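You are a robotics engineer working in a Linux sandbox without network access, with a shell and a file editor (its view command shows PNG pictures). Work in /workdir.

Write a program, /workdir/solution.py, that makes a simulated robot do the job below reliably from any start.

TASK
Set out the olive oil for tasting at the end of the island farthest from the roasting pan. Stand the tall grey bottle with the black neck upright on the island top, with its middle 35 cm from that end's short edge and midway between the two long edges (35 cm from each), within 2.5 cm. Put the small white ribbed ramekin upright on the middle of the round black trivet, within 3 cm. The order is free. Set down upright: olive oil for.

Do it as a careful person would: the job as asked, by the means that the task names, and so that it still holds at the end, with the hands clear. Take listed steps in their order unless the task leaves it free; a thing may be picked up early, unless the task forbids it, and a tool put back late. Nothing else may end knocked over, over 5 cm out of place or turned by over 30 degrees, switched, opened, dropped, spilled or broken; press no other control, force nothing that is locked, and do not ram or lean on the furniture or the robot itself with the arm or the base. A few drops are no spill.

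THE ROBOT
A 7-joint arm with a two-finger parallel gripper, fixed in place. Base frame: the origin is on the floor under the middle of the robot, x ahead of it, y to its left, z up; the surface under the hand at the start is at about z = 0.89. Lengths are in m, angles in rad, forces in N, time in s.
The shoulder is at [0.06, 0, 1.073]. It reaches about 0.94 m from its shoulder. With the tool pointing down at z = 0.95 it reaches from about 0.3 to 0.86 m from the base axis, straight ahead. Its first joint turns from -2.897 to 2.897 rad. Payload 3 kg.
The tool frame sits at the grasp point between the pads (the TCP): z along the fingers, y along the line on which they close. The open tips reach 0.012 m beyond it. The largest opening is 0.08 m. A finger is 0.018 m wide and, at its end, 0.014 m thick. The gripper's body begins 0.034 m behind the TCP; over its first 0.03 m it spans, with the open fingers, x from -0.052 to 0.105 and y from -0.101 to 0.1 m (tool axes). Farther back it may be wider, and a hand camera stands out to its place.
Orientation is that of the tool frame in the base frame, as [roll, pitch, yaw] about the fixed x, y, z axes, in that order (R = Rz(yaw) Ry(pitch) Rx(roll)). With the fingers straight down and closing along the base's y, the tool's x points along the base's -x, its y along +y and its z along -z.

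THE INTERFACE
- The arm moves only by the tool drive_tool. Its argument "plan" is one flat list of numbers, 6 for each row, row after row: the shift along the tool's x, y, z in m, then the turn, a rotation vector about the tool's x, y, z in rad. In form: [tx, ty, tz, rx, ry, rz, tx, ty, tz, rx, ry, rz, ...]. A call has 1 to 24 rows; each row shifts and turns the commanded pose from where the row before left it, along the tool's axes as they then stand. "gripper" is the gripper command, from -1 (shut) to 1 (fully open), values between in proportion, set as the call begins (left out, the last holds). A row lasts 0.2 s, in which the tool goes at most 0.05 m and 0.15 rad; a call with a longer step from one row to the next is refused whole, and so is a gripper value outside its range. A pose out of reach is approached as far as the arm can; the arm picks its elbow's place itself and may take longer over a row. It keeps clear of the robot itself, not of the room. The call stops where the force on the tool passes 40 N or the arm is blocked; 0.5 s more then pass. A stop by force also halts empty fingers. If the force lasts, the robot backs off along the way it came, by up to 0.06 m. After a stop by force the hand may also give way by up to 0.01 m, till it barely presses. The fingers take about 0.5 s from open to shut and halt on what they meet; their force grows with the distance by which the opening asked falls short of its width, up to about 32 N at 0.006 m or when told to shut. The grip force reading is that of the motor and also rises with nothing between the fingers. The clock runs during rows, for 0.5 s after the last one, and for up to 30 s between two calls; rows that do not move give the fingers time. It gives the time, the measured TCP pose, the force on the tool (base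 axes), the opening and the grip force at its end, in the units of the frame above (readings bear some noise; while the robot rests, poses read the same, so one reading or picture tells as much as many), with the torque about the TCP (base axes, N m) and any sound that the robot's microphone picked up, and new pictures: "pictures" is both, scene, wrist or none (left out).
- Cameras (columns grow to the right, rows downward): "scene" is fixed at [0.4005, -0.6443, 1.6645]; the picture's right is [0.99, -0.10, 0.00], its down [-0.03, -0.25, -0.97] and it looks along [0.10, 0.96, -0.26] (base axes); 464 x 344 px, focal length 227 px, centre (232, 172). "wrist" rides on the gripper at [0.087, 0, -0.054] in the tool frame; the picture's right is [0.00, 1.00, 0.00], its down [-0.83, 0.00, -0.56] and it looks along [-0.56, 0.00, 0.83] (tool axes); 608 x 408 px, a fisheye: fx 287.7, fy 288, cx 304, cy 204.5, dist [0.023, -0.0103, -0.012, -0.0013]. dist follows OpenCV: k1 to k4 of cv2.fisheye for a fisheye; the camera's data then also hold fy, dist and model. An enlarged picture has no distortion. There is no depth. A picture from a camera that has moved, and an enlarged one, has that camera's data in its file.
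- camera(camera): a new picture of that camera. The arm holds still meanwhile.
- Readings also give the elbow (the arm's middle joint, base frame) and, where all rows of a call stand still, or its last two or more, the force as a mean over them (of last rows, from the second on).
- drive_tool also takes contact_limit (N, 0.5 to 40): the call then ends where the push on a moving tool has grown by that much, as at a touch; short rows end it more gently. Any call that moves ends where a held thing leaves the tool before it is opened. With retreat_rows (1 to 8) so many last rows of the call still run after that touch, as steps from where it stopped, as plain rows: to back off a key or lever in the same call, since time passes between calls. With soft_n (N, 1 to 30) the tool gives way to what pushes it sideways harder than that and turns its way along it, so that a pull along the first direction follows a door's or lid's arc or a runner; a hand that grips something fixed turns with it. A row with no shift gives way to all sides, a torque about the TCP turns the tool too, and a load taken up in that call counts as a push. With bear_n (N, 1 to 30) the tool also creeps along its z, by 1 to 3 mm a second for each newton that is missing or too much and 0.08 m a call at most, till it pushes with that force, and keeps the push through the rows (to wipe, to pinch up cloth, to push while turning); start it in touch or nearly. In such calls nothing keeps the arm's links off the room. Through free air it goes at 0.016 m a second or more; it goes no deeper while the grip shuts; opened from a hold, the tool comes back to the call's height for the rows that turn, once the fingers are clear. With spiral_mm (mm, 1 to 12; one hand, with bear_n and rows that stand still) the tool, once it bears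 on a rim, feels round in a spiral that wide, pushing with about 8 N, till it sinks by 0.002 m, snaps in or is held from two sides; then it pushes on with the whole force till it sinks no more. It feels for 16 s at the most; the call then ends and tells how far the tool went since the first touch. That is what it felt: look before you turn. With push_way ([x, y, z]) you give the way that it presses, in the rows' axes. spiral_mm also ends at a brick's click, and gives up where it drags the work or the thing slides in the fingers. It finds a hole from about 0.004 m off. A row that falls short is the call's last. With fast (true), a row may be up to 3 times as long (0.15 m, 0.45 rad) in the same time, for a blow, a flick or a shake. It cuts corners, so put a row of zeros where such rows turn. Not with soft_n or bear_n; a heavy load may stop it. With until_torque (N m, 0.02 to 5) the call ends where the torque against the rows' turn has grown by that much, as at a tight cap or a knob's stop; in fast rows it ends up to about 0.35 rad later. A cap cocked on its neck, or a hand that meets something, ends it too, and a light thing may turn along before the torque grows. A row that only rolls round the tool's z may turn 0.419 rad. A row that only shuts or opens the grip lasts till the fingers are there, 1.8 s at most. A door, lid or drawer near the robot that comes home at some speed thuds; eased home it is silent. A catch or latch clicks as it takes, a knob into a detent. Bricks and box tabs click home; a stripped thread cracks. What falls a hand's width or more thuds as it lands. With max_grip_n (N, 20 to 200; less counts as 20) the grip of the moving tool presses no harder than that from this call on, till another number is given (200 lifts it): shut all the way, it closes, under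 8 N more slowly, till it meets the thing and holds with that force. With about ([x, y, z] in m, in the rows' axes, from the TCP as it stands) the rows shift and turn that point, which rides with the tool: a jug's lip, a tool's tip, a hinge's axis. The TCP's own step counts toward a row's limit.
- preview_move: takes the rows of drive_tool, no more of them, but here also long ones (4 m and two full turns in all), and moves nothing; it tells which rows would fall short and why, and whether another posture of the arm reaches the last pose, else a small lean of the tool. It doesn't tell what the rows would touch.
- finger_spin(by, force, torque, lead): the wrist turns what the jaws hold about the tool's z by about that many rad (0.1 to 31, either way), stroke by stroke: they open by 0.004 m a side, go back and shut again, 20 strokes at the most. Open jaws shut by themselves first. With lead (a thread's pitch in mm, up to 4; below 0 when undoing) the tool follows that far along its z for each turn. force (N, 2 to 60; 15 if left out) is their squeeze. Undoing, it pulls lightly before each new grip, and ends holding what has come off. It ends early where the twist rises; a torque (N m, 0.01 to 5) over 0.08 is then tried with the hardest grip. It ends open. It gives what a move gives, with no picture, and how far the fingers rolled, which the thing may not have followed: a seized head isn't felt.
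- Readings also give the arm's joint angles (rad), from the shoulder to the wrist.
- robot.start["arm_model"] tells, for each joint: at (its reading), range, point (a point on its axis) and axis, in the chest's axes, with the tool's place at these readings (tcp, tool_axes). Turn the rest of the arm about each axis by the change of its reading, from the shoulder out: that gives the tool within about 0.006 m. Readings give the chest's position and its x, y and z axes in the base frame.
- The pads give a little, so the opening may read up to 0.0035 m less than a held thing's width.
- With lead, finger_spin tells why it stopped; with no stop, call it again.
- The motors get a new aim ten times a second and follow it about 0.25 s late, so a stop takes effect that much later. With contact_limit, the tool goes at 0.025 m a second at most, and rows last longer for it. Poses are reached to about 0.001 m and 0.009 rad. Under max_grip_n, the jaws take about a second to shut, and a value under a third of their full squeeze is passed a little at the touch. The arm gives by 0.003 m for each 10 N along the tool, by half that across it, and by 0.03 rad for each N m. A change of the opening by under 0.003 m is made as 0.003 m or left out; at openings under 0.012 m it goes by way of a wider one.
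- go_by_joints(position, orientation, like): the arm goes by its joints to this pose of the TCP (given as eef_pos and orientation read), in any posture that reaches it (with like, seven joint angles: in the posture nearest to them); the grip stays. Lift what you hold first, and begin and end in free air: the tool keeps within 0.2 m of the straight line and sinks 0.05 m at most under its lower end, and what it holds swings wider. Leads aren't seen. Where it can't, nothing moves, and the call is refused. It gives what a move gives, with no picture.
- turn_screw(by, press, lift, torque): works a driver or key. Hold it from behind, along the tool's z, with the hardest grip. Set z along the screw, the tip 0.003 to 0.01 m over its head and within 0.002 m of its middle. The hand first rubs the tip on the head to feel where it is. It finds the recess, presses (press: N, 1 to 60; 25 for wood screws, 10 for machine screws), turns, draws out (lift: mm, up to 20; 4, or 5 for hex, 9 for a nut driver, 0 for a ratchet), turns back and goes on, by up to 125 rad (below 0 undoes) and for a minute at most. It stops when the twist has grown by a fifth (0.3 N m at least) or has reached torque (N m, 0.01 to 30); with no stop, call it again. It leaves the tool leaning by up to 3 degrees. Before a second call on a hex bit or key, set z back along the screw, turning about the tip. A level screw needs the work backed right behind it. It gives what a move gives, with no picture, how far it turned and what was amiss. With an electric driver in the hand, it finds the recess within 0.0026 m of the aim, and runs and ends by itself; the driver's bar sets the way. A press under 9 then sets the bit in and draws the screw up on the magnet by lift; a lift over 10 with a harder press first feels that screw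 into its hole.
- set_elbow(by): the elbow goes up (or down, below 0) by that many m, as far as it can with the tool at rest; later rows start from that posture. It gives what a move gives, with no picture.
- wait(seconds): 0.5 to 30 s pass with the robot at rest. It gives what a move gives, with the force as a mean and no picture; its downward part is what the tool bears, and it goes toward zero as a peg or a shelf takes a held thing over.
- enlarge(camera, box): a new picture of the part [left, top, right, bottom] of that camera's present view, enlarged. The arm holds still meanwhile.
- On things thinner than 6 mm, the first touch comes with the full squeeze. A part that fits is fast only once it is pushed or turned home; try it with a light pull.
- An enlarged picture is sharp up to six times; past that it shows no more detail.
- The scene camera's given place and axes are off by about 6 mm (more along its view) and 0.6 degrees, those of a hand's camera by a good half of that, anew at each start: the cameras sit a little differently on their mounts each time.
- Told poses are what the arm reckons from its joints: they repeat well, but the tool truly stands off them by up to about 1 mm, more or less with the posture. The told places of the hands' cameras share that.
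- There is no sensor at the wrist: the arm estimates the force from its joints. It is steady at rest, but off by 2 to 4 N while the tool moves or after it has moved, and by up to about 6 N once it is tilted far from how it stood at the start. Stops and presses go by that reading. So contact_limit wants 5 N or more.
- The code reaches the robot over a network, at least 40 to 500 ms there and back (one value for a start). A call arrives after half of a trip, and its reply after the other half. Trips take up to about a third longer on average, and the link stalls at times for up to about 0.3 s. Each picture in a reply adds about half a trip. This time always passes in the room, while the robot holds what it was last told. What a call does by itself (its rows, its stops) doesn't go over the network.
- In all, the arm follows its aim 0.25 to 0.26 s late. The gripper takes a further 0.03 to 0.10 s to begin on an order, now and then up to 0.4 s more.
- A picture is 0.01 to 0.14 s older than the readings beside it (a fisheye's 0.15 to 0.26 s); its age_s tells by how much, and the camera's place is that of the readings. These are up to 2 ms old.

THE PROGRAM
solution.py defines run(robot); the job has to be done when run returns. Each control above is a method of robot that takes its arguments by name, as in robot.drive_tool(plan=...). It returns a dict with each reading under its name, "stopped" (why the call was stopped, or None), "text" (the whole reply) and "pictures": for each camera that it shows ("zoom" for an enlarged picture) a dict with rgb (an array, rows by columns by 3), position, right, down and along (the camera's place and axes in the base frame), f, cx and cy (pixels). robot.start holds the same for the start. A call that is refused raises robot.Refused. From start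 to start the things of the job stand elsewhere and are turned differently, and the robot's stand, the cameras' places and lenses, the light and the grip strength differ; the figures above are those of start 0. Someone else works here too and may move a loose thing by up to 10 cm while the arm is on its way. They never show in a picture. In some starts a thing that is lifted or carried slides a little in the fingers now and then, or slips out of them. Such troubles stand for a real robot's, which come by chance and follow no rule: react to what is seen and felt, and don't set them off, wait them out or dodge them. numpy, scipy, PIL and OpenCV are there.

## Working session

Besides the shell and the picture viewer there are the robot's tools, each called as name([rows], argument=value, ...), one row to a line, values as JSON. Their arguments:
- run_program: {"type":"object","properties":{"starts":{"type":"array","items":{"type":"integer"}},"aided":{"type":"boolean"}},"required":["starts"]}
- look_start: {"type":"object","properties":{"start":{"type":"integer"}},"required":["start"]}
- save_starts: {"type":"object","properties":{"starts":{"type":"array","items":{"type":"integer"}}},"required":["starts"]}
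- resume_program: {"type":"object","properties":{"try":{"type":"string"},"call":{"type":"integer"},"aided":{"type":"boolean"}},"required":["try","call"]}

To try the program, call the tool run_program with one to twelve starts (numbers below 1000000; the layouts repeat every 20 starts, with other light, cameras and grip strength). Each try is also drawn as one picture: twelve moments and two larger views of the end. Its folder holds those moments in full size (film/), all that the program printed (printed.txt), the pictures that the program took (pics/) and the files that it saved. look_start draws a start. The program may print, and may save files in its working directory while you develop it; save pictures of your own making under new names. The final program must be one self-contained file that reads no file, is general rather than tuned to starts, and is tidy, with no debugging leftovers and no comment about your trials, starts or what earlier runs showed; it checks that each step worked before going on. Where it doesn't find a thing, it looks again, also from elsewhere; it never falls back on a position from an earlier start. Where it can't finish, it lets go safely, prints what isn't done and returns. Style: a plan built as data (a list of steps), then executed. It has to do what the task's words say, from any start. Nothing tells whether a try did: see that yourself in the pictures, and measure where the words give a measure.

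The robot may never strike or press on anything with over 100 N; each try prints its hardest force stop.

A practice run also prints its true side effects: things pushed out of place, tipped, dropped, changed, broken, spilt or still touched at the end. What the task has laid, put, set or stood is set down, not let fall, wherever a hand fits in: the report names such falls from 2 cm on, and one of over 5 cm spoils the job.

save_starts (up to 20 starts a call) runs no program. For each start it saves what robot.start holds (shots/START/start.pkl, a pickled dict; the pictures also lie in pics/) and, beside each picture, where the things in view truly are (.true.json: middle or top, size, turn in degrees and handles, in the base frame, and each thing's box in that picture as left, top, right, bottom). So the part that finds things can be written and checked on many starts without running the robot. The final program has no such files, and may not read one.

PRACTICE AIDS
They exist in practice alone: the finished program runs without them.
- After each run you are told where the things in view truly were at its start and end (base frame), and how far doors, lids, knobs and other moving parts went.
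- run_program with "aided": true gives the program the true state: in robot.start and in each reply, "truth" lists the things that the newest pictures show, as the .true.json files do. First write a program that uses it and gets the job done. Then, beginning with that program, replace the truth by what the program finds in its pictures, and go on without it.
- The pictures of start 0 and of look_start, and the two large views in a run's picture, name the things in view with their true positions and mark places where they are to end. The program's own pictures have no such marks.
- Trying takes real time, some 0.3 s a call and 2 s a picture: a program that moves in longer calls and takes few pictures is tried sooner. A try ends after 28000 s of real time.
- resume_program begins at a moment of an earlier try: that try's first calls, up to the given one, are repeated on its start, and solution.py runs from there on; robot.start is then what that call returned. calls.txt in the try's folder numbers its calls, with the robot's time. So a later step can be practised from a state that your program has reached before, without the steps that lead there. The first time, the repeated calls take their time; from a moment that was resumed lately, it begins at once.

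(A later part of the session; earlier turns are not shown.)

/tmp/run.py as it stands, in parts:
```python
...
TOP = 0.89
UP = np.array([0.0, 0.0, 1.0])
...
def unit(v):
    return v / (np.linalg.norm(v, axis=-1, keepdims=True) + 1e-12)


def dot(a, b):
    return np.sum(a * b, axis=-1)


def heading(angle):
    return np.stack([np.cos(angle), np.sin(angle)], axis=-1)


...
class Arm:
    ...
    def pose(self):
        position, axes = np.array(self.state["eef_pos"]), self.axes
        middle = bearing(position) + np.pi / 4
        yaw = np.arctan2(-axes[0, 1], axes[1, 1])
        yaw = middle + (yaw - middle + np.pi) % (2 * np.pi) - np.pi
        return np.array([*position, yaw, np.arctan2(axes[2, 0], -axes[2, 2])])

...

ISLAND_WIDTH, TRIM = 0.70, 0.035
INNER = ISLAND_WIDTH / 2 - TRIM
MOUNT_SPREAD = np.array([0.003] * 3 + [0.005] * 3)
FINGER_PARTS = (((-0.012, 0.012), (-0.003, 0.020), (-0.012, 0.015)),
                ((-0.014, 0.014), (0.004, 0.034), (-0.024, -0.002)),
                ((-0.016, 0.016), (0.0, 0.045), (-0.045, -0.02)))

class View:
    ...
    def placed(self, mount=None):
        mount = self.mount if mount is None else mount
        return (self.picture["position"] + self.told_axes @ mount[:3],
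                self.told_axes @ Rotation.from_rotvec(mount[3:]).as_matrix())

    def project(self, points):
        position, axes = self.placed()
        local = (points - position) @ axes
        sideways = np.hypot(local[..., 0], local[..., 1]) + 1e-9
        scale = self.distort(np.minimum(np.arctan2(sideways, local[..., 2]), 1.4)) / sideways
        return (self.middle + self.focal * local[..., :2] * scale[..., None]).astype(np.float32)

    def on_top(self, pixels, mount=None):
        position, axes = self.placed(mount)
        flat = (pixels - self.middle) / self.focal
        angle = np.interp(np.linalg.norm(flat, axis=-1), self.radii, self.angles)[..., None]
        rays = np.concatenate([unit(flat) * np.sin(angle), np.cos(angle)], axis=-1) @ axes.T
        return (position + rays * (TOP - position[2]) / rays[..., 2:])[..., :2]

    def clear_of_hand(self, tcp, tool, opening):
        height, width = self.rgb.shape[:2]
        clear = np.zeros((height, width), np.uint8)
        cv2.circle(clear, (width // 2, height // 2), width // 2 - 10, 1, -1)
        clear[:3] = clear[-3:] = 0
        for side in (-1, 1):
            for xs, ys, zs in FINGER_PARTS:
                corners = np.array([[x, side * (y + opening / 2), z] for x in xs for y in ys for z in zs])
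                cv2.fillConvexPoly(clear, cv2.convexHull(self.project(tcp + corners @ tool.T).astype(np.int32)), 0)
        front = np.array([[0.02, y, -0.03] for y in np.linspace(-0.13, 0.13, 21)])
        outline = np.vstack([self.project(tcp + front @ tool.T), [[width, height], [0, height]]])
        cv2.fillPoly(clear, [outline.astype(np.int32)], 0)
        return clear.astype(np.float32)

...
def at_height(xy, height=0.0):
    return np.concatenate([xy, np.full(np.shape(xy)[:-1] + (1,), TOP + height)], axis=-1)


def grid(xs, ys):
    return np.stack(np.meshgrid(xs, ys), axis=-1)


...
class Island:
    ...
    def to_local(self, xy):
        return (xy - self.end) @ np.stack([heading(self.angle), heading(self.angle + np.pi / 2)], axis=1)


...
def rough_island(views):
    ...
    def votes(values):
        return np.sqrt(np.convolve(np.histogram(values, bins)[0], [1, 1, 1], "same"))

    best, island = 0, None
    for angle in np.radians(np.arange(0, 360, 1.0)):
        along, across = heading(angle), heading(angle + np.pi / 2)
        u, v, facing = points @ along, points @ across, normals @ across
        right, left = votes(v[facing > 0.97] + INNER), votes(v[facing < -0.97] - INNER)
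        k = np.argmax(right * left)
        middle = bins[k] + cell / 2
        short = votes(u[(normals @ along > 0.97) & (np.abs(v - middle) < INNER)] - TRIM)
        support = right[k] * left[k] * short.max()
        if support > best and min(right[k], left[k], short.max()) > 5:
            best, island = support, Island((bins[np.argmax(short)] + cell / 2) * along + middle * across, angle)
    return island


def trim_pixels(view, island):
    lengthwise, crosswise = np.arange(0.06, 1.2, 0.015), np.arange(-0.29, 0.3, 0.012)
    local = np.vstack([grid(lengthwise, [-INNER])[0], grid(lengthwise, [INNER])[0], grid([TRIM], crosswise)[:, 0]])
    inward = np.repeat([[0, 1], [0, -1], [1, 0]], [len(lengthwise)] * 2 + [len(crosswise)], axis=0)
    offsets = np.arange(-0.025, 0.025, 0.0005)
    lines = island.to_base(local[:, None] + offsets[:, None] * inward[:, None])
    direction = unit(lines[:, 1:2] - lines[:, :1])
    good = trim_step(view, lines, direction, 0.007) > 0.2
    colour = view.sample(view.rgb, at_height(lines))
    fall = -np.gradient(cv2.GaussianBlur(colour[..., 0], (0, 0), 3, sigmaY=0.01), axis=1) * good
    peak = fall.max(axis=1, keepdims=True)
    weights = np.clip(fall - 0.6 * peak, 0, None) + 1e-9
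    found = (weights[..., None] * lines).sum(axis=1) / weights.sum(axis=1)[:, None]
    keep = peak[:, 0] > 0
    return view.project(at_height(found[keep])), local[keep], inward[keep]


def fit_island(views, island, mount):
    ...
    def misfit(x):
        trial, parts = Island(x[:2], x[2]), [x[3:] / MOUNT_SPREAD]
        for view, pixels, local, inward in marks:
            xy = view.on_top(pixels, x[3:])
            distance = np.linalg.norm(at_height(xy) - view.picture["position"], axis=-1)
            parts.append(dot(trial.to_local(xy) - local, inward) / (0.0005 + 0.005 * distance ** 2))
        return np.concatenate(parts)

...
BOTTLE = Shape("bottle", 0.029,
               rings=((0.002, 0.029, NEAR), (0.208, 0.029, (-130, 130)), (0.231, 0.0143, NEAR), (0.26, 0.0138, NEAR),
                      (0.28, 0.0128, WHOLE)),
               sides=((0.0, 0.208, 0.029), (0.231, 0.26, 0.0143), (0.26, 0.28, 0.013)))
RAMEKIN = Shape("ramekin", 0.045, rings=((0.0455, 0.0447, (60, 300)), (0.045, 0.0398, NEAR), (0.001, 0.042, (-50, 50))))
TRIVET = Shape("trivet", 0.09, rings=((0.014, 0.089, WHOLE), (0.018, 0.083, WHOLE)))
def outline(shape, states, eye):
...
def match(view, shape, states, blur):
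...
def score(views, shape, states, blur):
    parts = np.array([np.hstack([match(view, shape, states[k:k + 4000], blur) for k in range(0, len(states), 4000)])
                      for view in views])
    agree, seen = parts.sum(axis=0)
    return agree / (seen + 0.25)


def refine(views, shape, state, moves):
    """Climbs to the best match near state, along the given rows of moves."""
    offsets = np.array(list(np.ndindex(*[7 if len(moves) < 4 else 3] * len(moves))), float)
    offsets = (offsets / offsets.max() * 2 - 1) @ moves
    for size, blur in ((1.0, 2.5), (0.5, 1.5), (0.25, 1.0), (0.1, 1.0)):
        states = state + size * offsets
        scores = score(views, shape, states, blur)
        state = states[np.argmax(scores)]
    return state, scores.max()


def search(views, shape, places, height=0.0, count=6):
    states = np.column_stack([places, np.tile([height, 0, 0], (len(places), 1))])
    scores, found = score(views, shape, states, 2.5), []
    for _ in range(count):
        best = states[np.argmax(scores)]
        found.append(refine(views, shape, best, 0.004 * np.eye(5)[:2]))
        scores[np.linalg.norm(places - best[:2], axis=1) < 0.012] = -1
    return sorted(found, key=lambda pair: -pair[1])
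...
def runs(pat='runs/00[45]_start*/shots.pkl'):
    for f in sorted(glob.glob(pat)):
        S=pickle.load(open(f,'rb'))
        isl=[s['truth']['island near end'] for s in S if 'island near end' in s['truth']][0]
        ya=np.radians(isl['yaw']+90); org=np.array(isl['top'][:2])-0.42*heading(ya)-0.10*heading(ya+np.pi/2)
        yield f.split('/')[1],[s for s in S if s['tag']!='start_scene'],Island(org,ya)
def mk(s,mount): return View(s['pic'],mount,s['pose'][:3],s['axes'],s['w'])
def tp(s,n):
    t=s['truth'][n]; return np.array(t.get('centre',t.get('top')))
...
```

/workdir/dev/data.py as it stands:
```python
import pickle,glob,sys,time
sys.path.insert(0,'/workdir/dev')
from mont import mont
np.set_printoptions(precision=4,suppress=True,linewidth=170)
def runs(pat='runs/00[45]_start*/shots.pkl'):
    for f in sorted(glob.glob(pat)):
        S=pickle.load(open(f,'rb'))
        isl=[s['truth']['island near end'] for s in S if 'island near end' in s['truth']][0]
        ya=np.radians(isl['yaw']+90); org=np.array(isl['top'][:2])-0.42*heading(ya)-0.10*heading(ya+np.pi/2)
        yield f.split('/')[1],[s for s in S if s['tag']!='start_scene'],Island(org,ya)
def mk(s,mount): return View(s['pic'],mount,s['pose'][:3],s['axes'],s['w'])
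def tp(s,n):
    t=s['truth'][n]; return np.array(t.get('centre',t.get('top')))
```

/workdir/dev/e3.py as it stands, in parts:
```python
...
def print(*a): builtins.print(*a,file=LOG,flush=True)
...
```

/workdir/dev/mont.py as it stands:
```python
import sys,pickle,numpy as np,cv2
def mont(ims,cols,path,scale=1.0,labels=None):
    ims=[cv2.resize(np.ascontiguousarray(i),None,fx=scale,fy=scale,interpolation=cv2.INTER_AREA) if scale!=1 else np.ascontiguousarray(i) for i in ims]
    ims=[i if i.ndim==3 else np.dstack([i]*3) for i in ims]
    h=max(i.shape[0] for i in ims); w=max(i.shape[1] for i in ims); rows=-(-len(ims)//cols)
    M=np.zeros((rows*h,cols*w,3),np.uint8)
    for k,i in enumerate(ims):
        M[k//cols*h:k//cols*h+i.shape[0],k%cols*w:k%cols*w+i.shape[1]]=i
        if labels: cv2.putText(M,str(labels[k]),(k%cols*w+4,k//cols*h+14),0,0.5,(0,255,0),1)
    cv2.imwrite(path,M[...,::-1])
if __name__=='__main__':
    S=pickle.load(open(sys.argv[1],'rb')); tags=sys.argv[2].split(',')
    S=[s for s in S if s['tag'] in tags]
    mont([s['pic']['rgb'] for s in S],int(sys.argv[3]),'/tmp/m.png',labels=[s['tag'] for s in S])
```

```bash
cd /workdir; python3 - <<'EOF'
s=open('dev/vision1.py').read()
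s=s.replace("0.70, 0.035","0.70, 0.034")
s=s.replace("""    return view.project(at_height(found[keep])), local[keep], inward[keep]
""","""    pixels = view.project(at_height(found))
    direction = direction[:, 0]
    along, across = (view.project(at_height(found + 0.002 * d)) - pixels for d in (direction[:, ::-1] * [1, -1], direction))
    pixel_size = 0.002 / (np.abs(dot(across, unit(along)[:, ::-1] * [1, -1])) + 1e-6)
    return pixels[keep], local[keep], inward[keep], np.hypot(0.0007, 0.7 * pixel_size[keep])
""")
a=s.index("        for view, pixels, local, inward in marks:"); b=s.index("        return np.concatenate(parts)")
s=s[:a]+"""        for view, pixels, local, inward, spread in marks:
            parts.append(dot(trial.to_local(view.on_top(pixels, x[3:])) - local, inward) / spread)
"""+s[b:]
s=s.replace("""        short = votes(u[(normals @ along > 0.97) & (np.abs(v - middle) < INNER)] - TRIM)
""","""        on_long = (np.abs(np.abs(v - middle) - INNER) < 2 * cell) & (np.abs(facing) > 0.97)
        if on_long.sum() < 50:
            continue
        at_end = u < np.percentile(u[on_long], 2) + 0.03
        short = votes(u[(normals @ along > 0.97) & (np.abs(v - middle) < INNER) & at_end] - TRIM)
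""")
s=s.replace("(-0.003, 0.020), (-0.012, 0.015)","(-0.002, 0.018), (-0.012, 0.013)").replace("((-0.014, 0.014), (0.004, 0.034), (-0.024, -0.002))","((-0.012, 0.012), (0.004, 0.028), (-0.022, -0.002))").replace("((-0.016, 0.016), (0.0, 0.045), (-0.045, -0.02))","((-0.013, 0.013), (0.0, 0.032), (-0.045, -0.018))").replace("((-0.012, 0.012), (-0.002","((-0.011, 0.011), (-0.002").replace("[0.02, y, -0.03]","[0.018, y, -0.032]")
open('dev/vision1.py','w').write(s)
s=open('dev/vision2.py').read()
a=s.index("def refine("); b=s.index("def search(")
s=s[:a]+'''def refine(views, shape, state, moves, blur=2.5):
    """Climbs to the best match near state, along the given rows of moves."""
    offsets = np.random.default_rng(0).uniform(-1, 1, (min(8 ** len(moves), 4000), len(moves))) @ moves
    offsets[0] = 0
    for size, width in ((1.0, blur), (0.45, 0.6 * blur), (0.2, 0.4 * blur), (0.08, 0.4 * blur)):
        states = state + size * offsets
        scores = score(views, shape, states, width)
        state = states[np.argmax(scores)]
    return state, scores.max()


'''+s[b:]
s+='''

def axis_of(state):
    return unit(np.append(state[3:], 1.0))


def tilt_of(state):
    return np.arctan(np.linalg.norm(state[3:]))


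def hanging(pose, grip, height):
    """The upright state of a thing that is held at grip (across the fingers, up the thing)."""
    return np.array([*(pose[:2] - grip * heading(pose[3] + np.pi / 2)), pose[2] - TOP - height, 0, 0])


def fit_held(view, shape, pose, across, height):
    start = hanging(pose, across, height)
    ahead, aside = heading(pose[3]), heading(pose[3] + np.pi / 2)
    start[2] -= 0.011
    moves = np.array([[0, 0, 0.015, 0, 0],
                      0.16 * np.array([*(-height * ahead), 0, *ahead]),
                      0.10 * np.array([*(-height * aside), across, *aside]),
                      [*(0.004 * ahead), 0, 0, 0],
                      [*(0.002 * aside), 0, 0, 0]])
    return refine([view], shape, start, moves, blur=5.0)
'''
open('dev/vision2.py','w').write(s)
EOF
cat > /tmp/t.py <<'EOF'
M={}; R={'b':[],'r':[],'t':[]}
for name,S,true in runs():
    m=np.zeros(6); V=[mk(s,m) for s in S[:5]]
    f=rough_island(V); f=fit_island(V,f,m); f=fit_island(V,f,m); M[name]=(m.copy(),m.copy())
    for i,s in enumerate(S):
        k=s['tag'][0]
        if s['tag'][2:] in('grip','lift','carry','down') and s['w']>0.002:
            n,sh={'b':('olive oil bottle',BOTTLE),'r':('ramekin',RAMEKIN)}[k]; t=s['truth'][n]; c=tp(s,n); v=mk(s,m)
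            across=0 if k=='b' else 0.041*np.sign((s['pose'][:2]-c[:2])@heading(s['pose'][3]+np.pi/2))
            t0=time.time(); st,sc=fit_held(v,sh,s['pose'],across,0.255 if k=='b' else 0.031)
            cen=st[:3]+TOP*UP+axis_of(st)*(0.14 if k=='b' else 0.023)
            R[k].append([int(name[9:]),i,*((cen-c)*1000),np.degrees(tilt_of(st))-t['tilt'],sc,t['tilt'],time.time()-t0])
            if k=='r':
                tv=tp(s,'trivet')[:2]; pl=tv+0.0013+grid(*[np.arange(-0.12,0.12,0.003)]*2).reshape(-1,2)
                seen=match(v,TRIVET,np.array([[*tv,0,0,0]]),2.5)[1][0]
                fd=search([v],TRIVET,pl,count=3)[0]
                R['t'].append([int(name[9:]),i,np.linalg.norm(c[:2]-tv)*1000,seen,np.linalg.norm(fd[0][:2]-tv)*1000,fd[1]])
pickle.dump(M,open('/tmp/mounts.pkl','wb')); pickle.dump(R,open('/tmp/R.pkl','wb'))
np.set_printoptions(precision=2)
for k in 'br':
    A=np.array(R[k]); print(k,len(A),'mean',A[:,2:].mean(0),'std',A[:,2:].std(0),'minscore',A[:,6].min())
    bad=A[(np.abs(A[:,2:5]).max(1)>4)|(np.abs(A[:,5])>3)]; print(len(bad)); print(bad[:12,:8])
A=np.array(R['t'])
for lo,hi in((0,.1),(.1,.3),(.3,.5),(.5,1.1)):
    B=A[(A[:,3]>=lo)&(A[:,3]<hi)]; g=B[:,4]<8
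    print(lo,hi,len(B),'good',g.sum(),np.percentile(B[g,5],[0,10,50]) if g.any() else '','bad',np.percentile(B[~g,5],[50,90,100]) if (~g).any() else '')
print(A[A[:,2]<15][:,3:].T)
EOF
cat dev/motion.py dev/vision1.py dev/vision2.py dev/data.py /tmp/t.py > /tmp/run.py; time python3 /tmp/run.py
```

```text
b 106 mean [-0.07 -1.39 -0.72  0.36  0.6   0.58  0.21] std [1.2  1.05 2.06 0.44 0.03 1.36 0.04] minscore 0.5019382834434509
6
[[ 9.   16.    0.34 -4.3   1.6   0.87  0.62  0.  ]
 [ 9.   19.    0.2  -4.15 -0.72  0.18  0.64  0.  ]
 [ 1.   11.   -1.08 -0.05  4.16  0.18  0.6   0.  ]
 [ 1.   13.   -1.03  0.86  4.58  0.66  0.61  0.  ]
 [12.    8.   -1.06 -0.15  4.24  0.58  0.61  0.  ]
 [ 6.   15.   -1.62 -1.36 -4.76  1.12  0.57  0.  ]]
r 114 mean [-0.49 -1.28  0.09  0.48  0.62  3.3   0.1 ] std [1.26 1.44 3.   1.91 0.04 1.3  0.02] minscore 0.4816242754459381
29
[[ 9.   35.    0.93 -4.45  5.39  3.57  0.66  0.  ]
 [ 9.   42.   -1.83 -2.39 -6.18  1.36  0.55  1.  ]
 [ 9.   43.   -1.31 -2.59 -5.06 -0.45  0.56  5.  ]
 [ 9.   46.   -2.19 -2.34 -7.73 -0.26  0.56  4.  ]
 [ 9.   47.   -1.55 -2.13 -7.63 -1.4   0.55  4.  ]
 [19.   19.   -1.07  0.73 -0.29  3.54  0.56  3.  ]
 [ 3.   36.    0.28  0.18  4.02 -0.57  0.66  1.  ]
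 [ 3.   40.    0.55  0.41  4.05 -0.05  0.61  3.  ]
 [ 3.   41.    0.04 -0.19  4.21  0.6   0.59  3.  ]
 [ 5.   17.    2.44 -0.04 -4.55  3.61  0.54  1.  ]
 [ 5.   18.    1.25 -1.17 -7.17  0.89  0.54  4.  ]
 [ 5.   19.   -4.39  2.32 -7.76 12.84  0.56  1.  ]]
0 0.1 52 good 0  bad [0.03 0.12 0.15]
0.1 0.3 11 good 9 [0.18 0.19 0.24] bad [0.27 0.29 0.29]
0.3 0.5 10 good 8 [0.24 0.25 0.29] bad [0.24 0.24 0.24]
0.5 1.1 41 good 15 [0.19 0.21 0.24] bad [0.25 0.31 0.32]
[[  0.78   0.76   0.67   0.65   0.8    0.8    0.8    0.8    0.8    0.8    0.8    0.8    0.78   0.76   0.79   0.8    0.8    0.8    0.72   0.69   0.8    0.8    0.8
    0.8 ]
 [  3.43   3.43   8.2    6.96 122.12 108.41   3.78 114.57 116.11 105.16   4.51 120.06  70.16   7.47   2.08 117.8    2.75 108.59  38.42   6.   122.52 111.53   4.75
  126.07]
 [  0.22   0.23   0.25   0.26   0.27   0.25   0.25   0.21   0.3    0.26   0.21   0.32   0.17   0.19   0.24   0.28   0.22   0.32   0.25   0.24   0.27   0.3    0.24
    0.32]]
real	1m1.272s
user	0m52.992s
sys	0m1.034s
```

```bash
cd /workdir; cat > /tmp/t.py <<'EOF'
M=pickle.load(open('/tmp/mounts.pkl','rb')); ims=[];L=[]
for name,S,true in runs():
    if name[9:] not in('9','0','7'): continue
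    C=[s for s in S if s['tag']=='r_carry'][-3:]+[[s for s in S if s['tag']=='r_after2'][-1]]
    for s in C:
        v=mk(s,M[name][0]); im=s['pic']['rgb'].copy(); tv=tp(s,'trivet')[:2]
        for l in outline(TRIVET,np.array([[*tv,0,0,0.]]),v.placed()[0]):
            for q in v.project(l)[0]: cv2.circle(im,(int(q[0]),int(q[1])),2,(255,0,0),-1)
        ims.append(im); L.append('%s lean %.2f'%(name[9:],s['pose'][4]))
mont(ims,4,'/tmp/m.png',0.65,L)
EOF
cat dev/motion.py dev/vision1.py dev/vision2.py dev/data.py /tmp/t.py > /tmp/run.py; python3 /tmp/run.py
```

```text
(no output)
```

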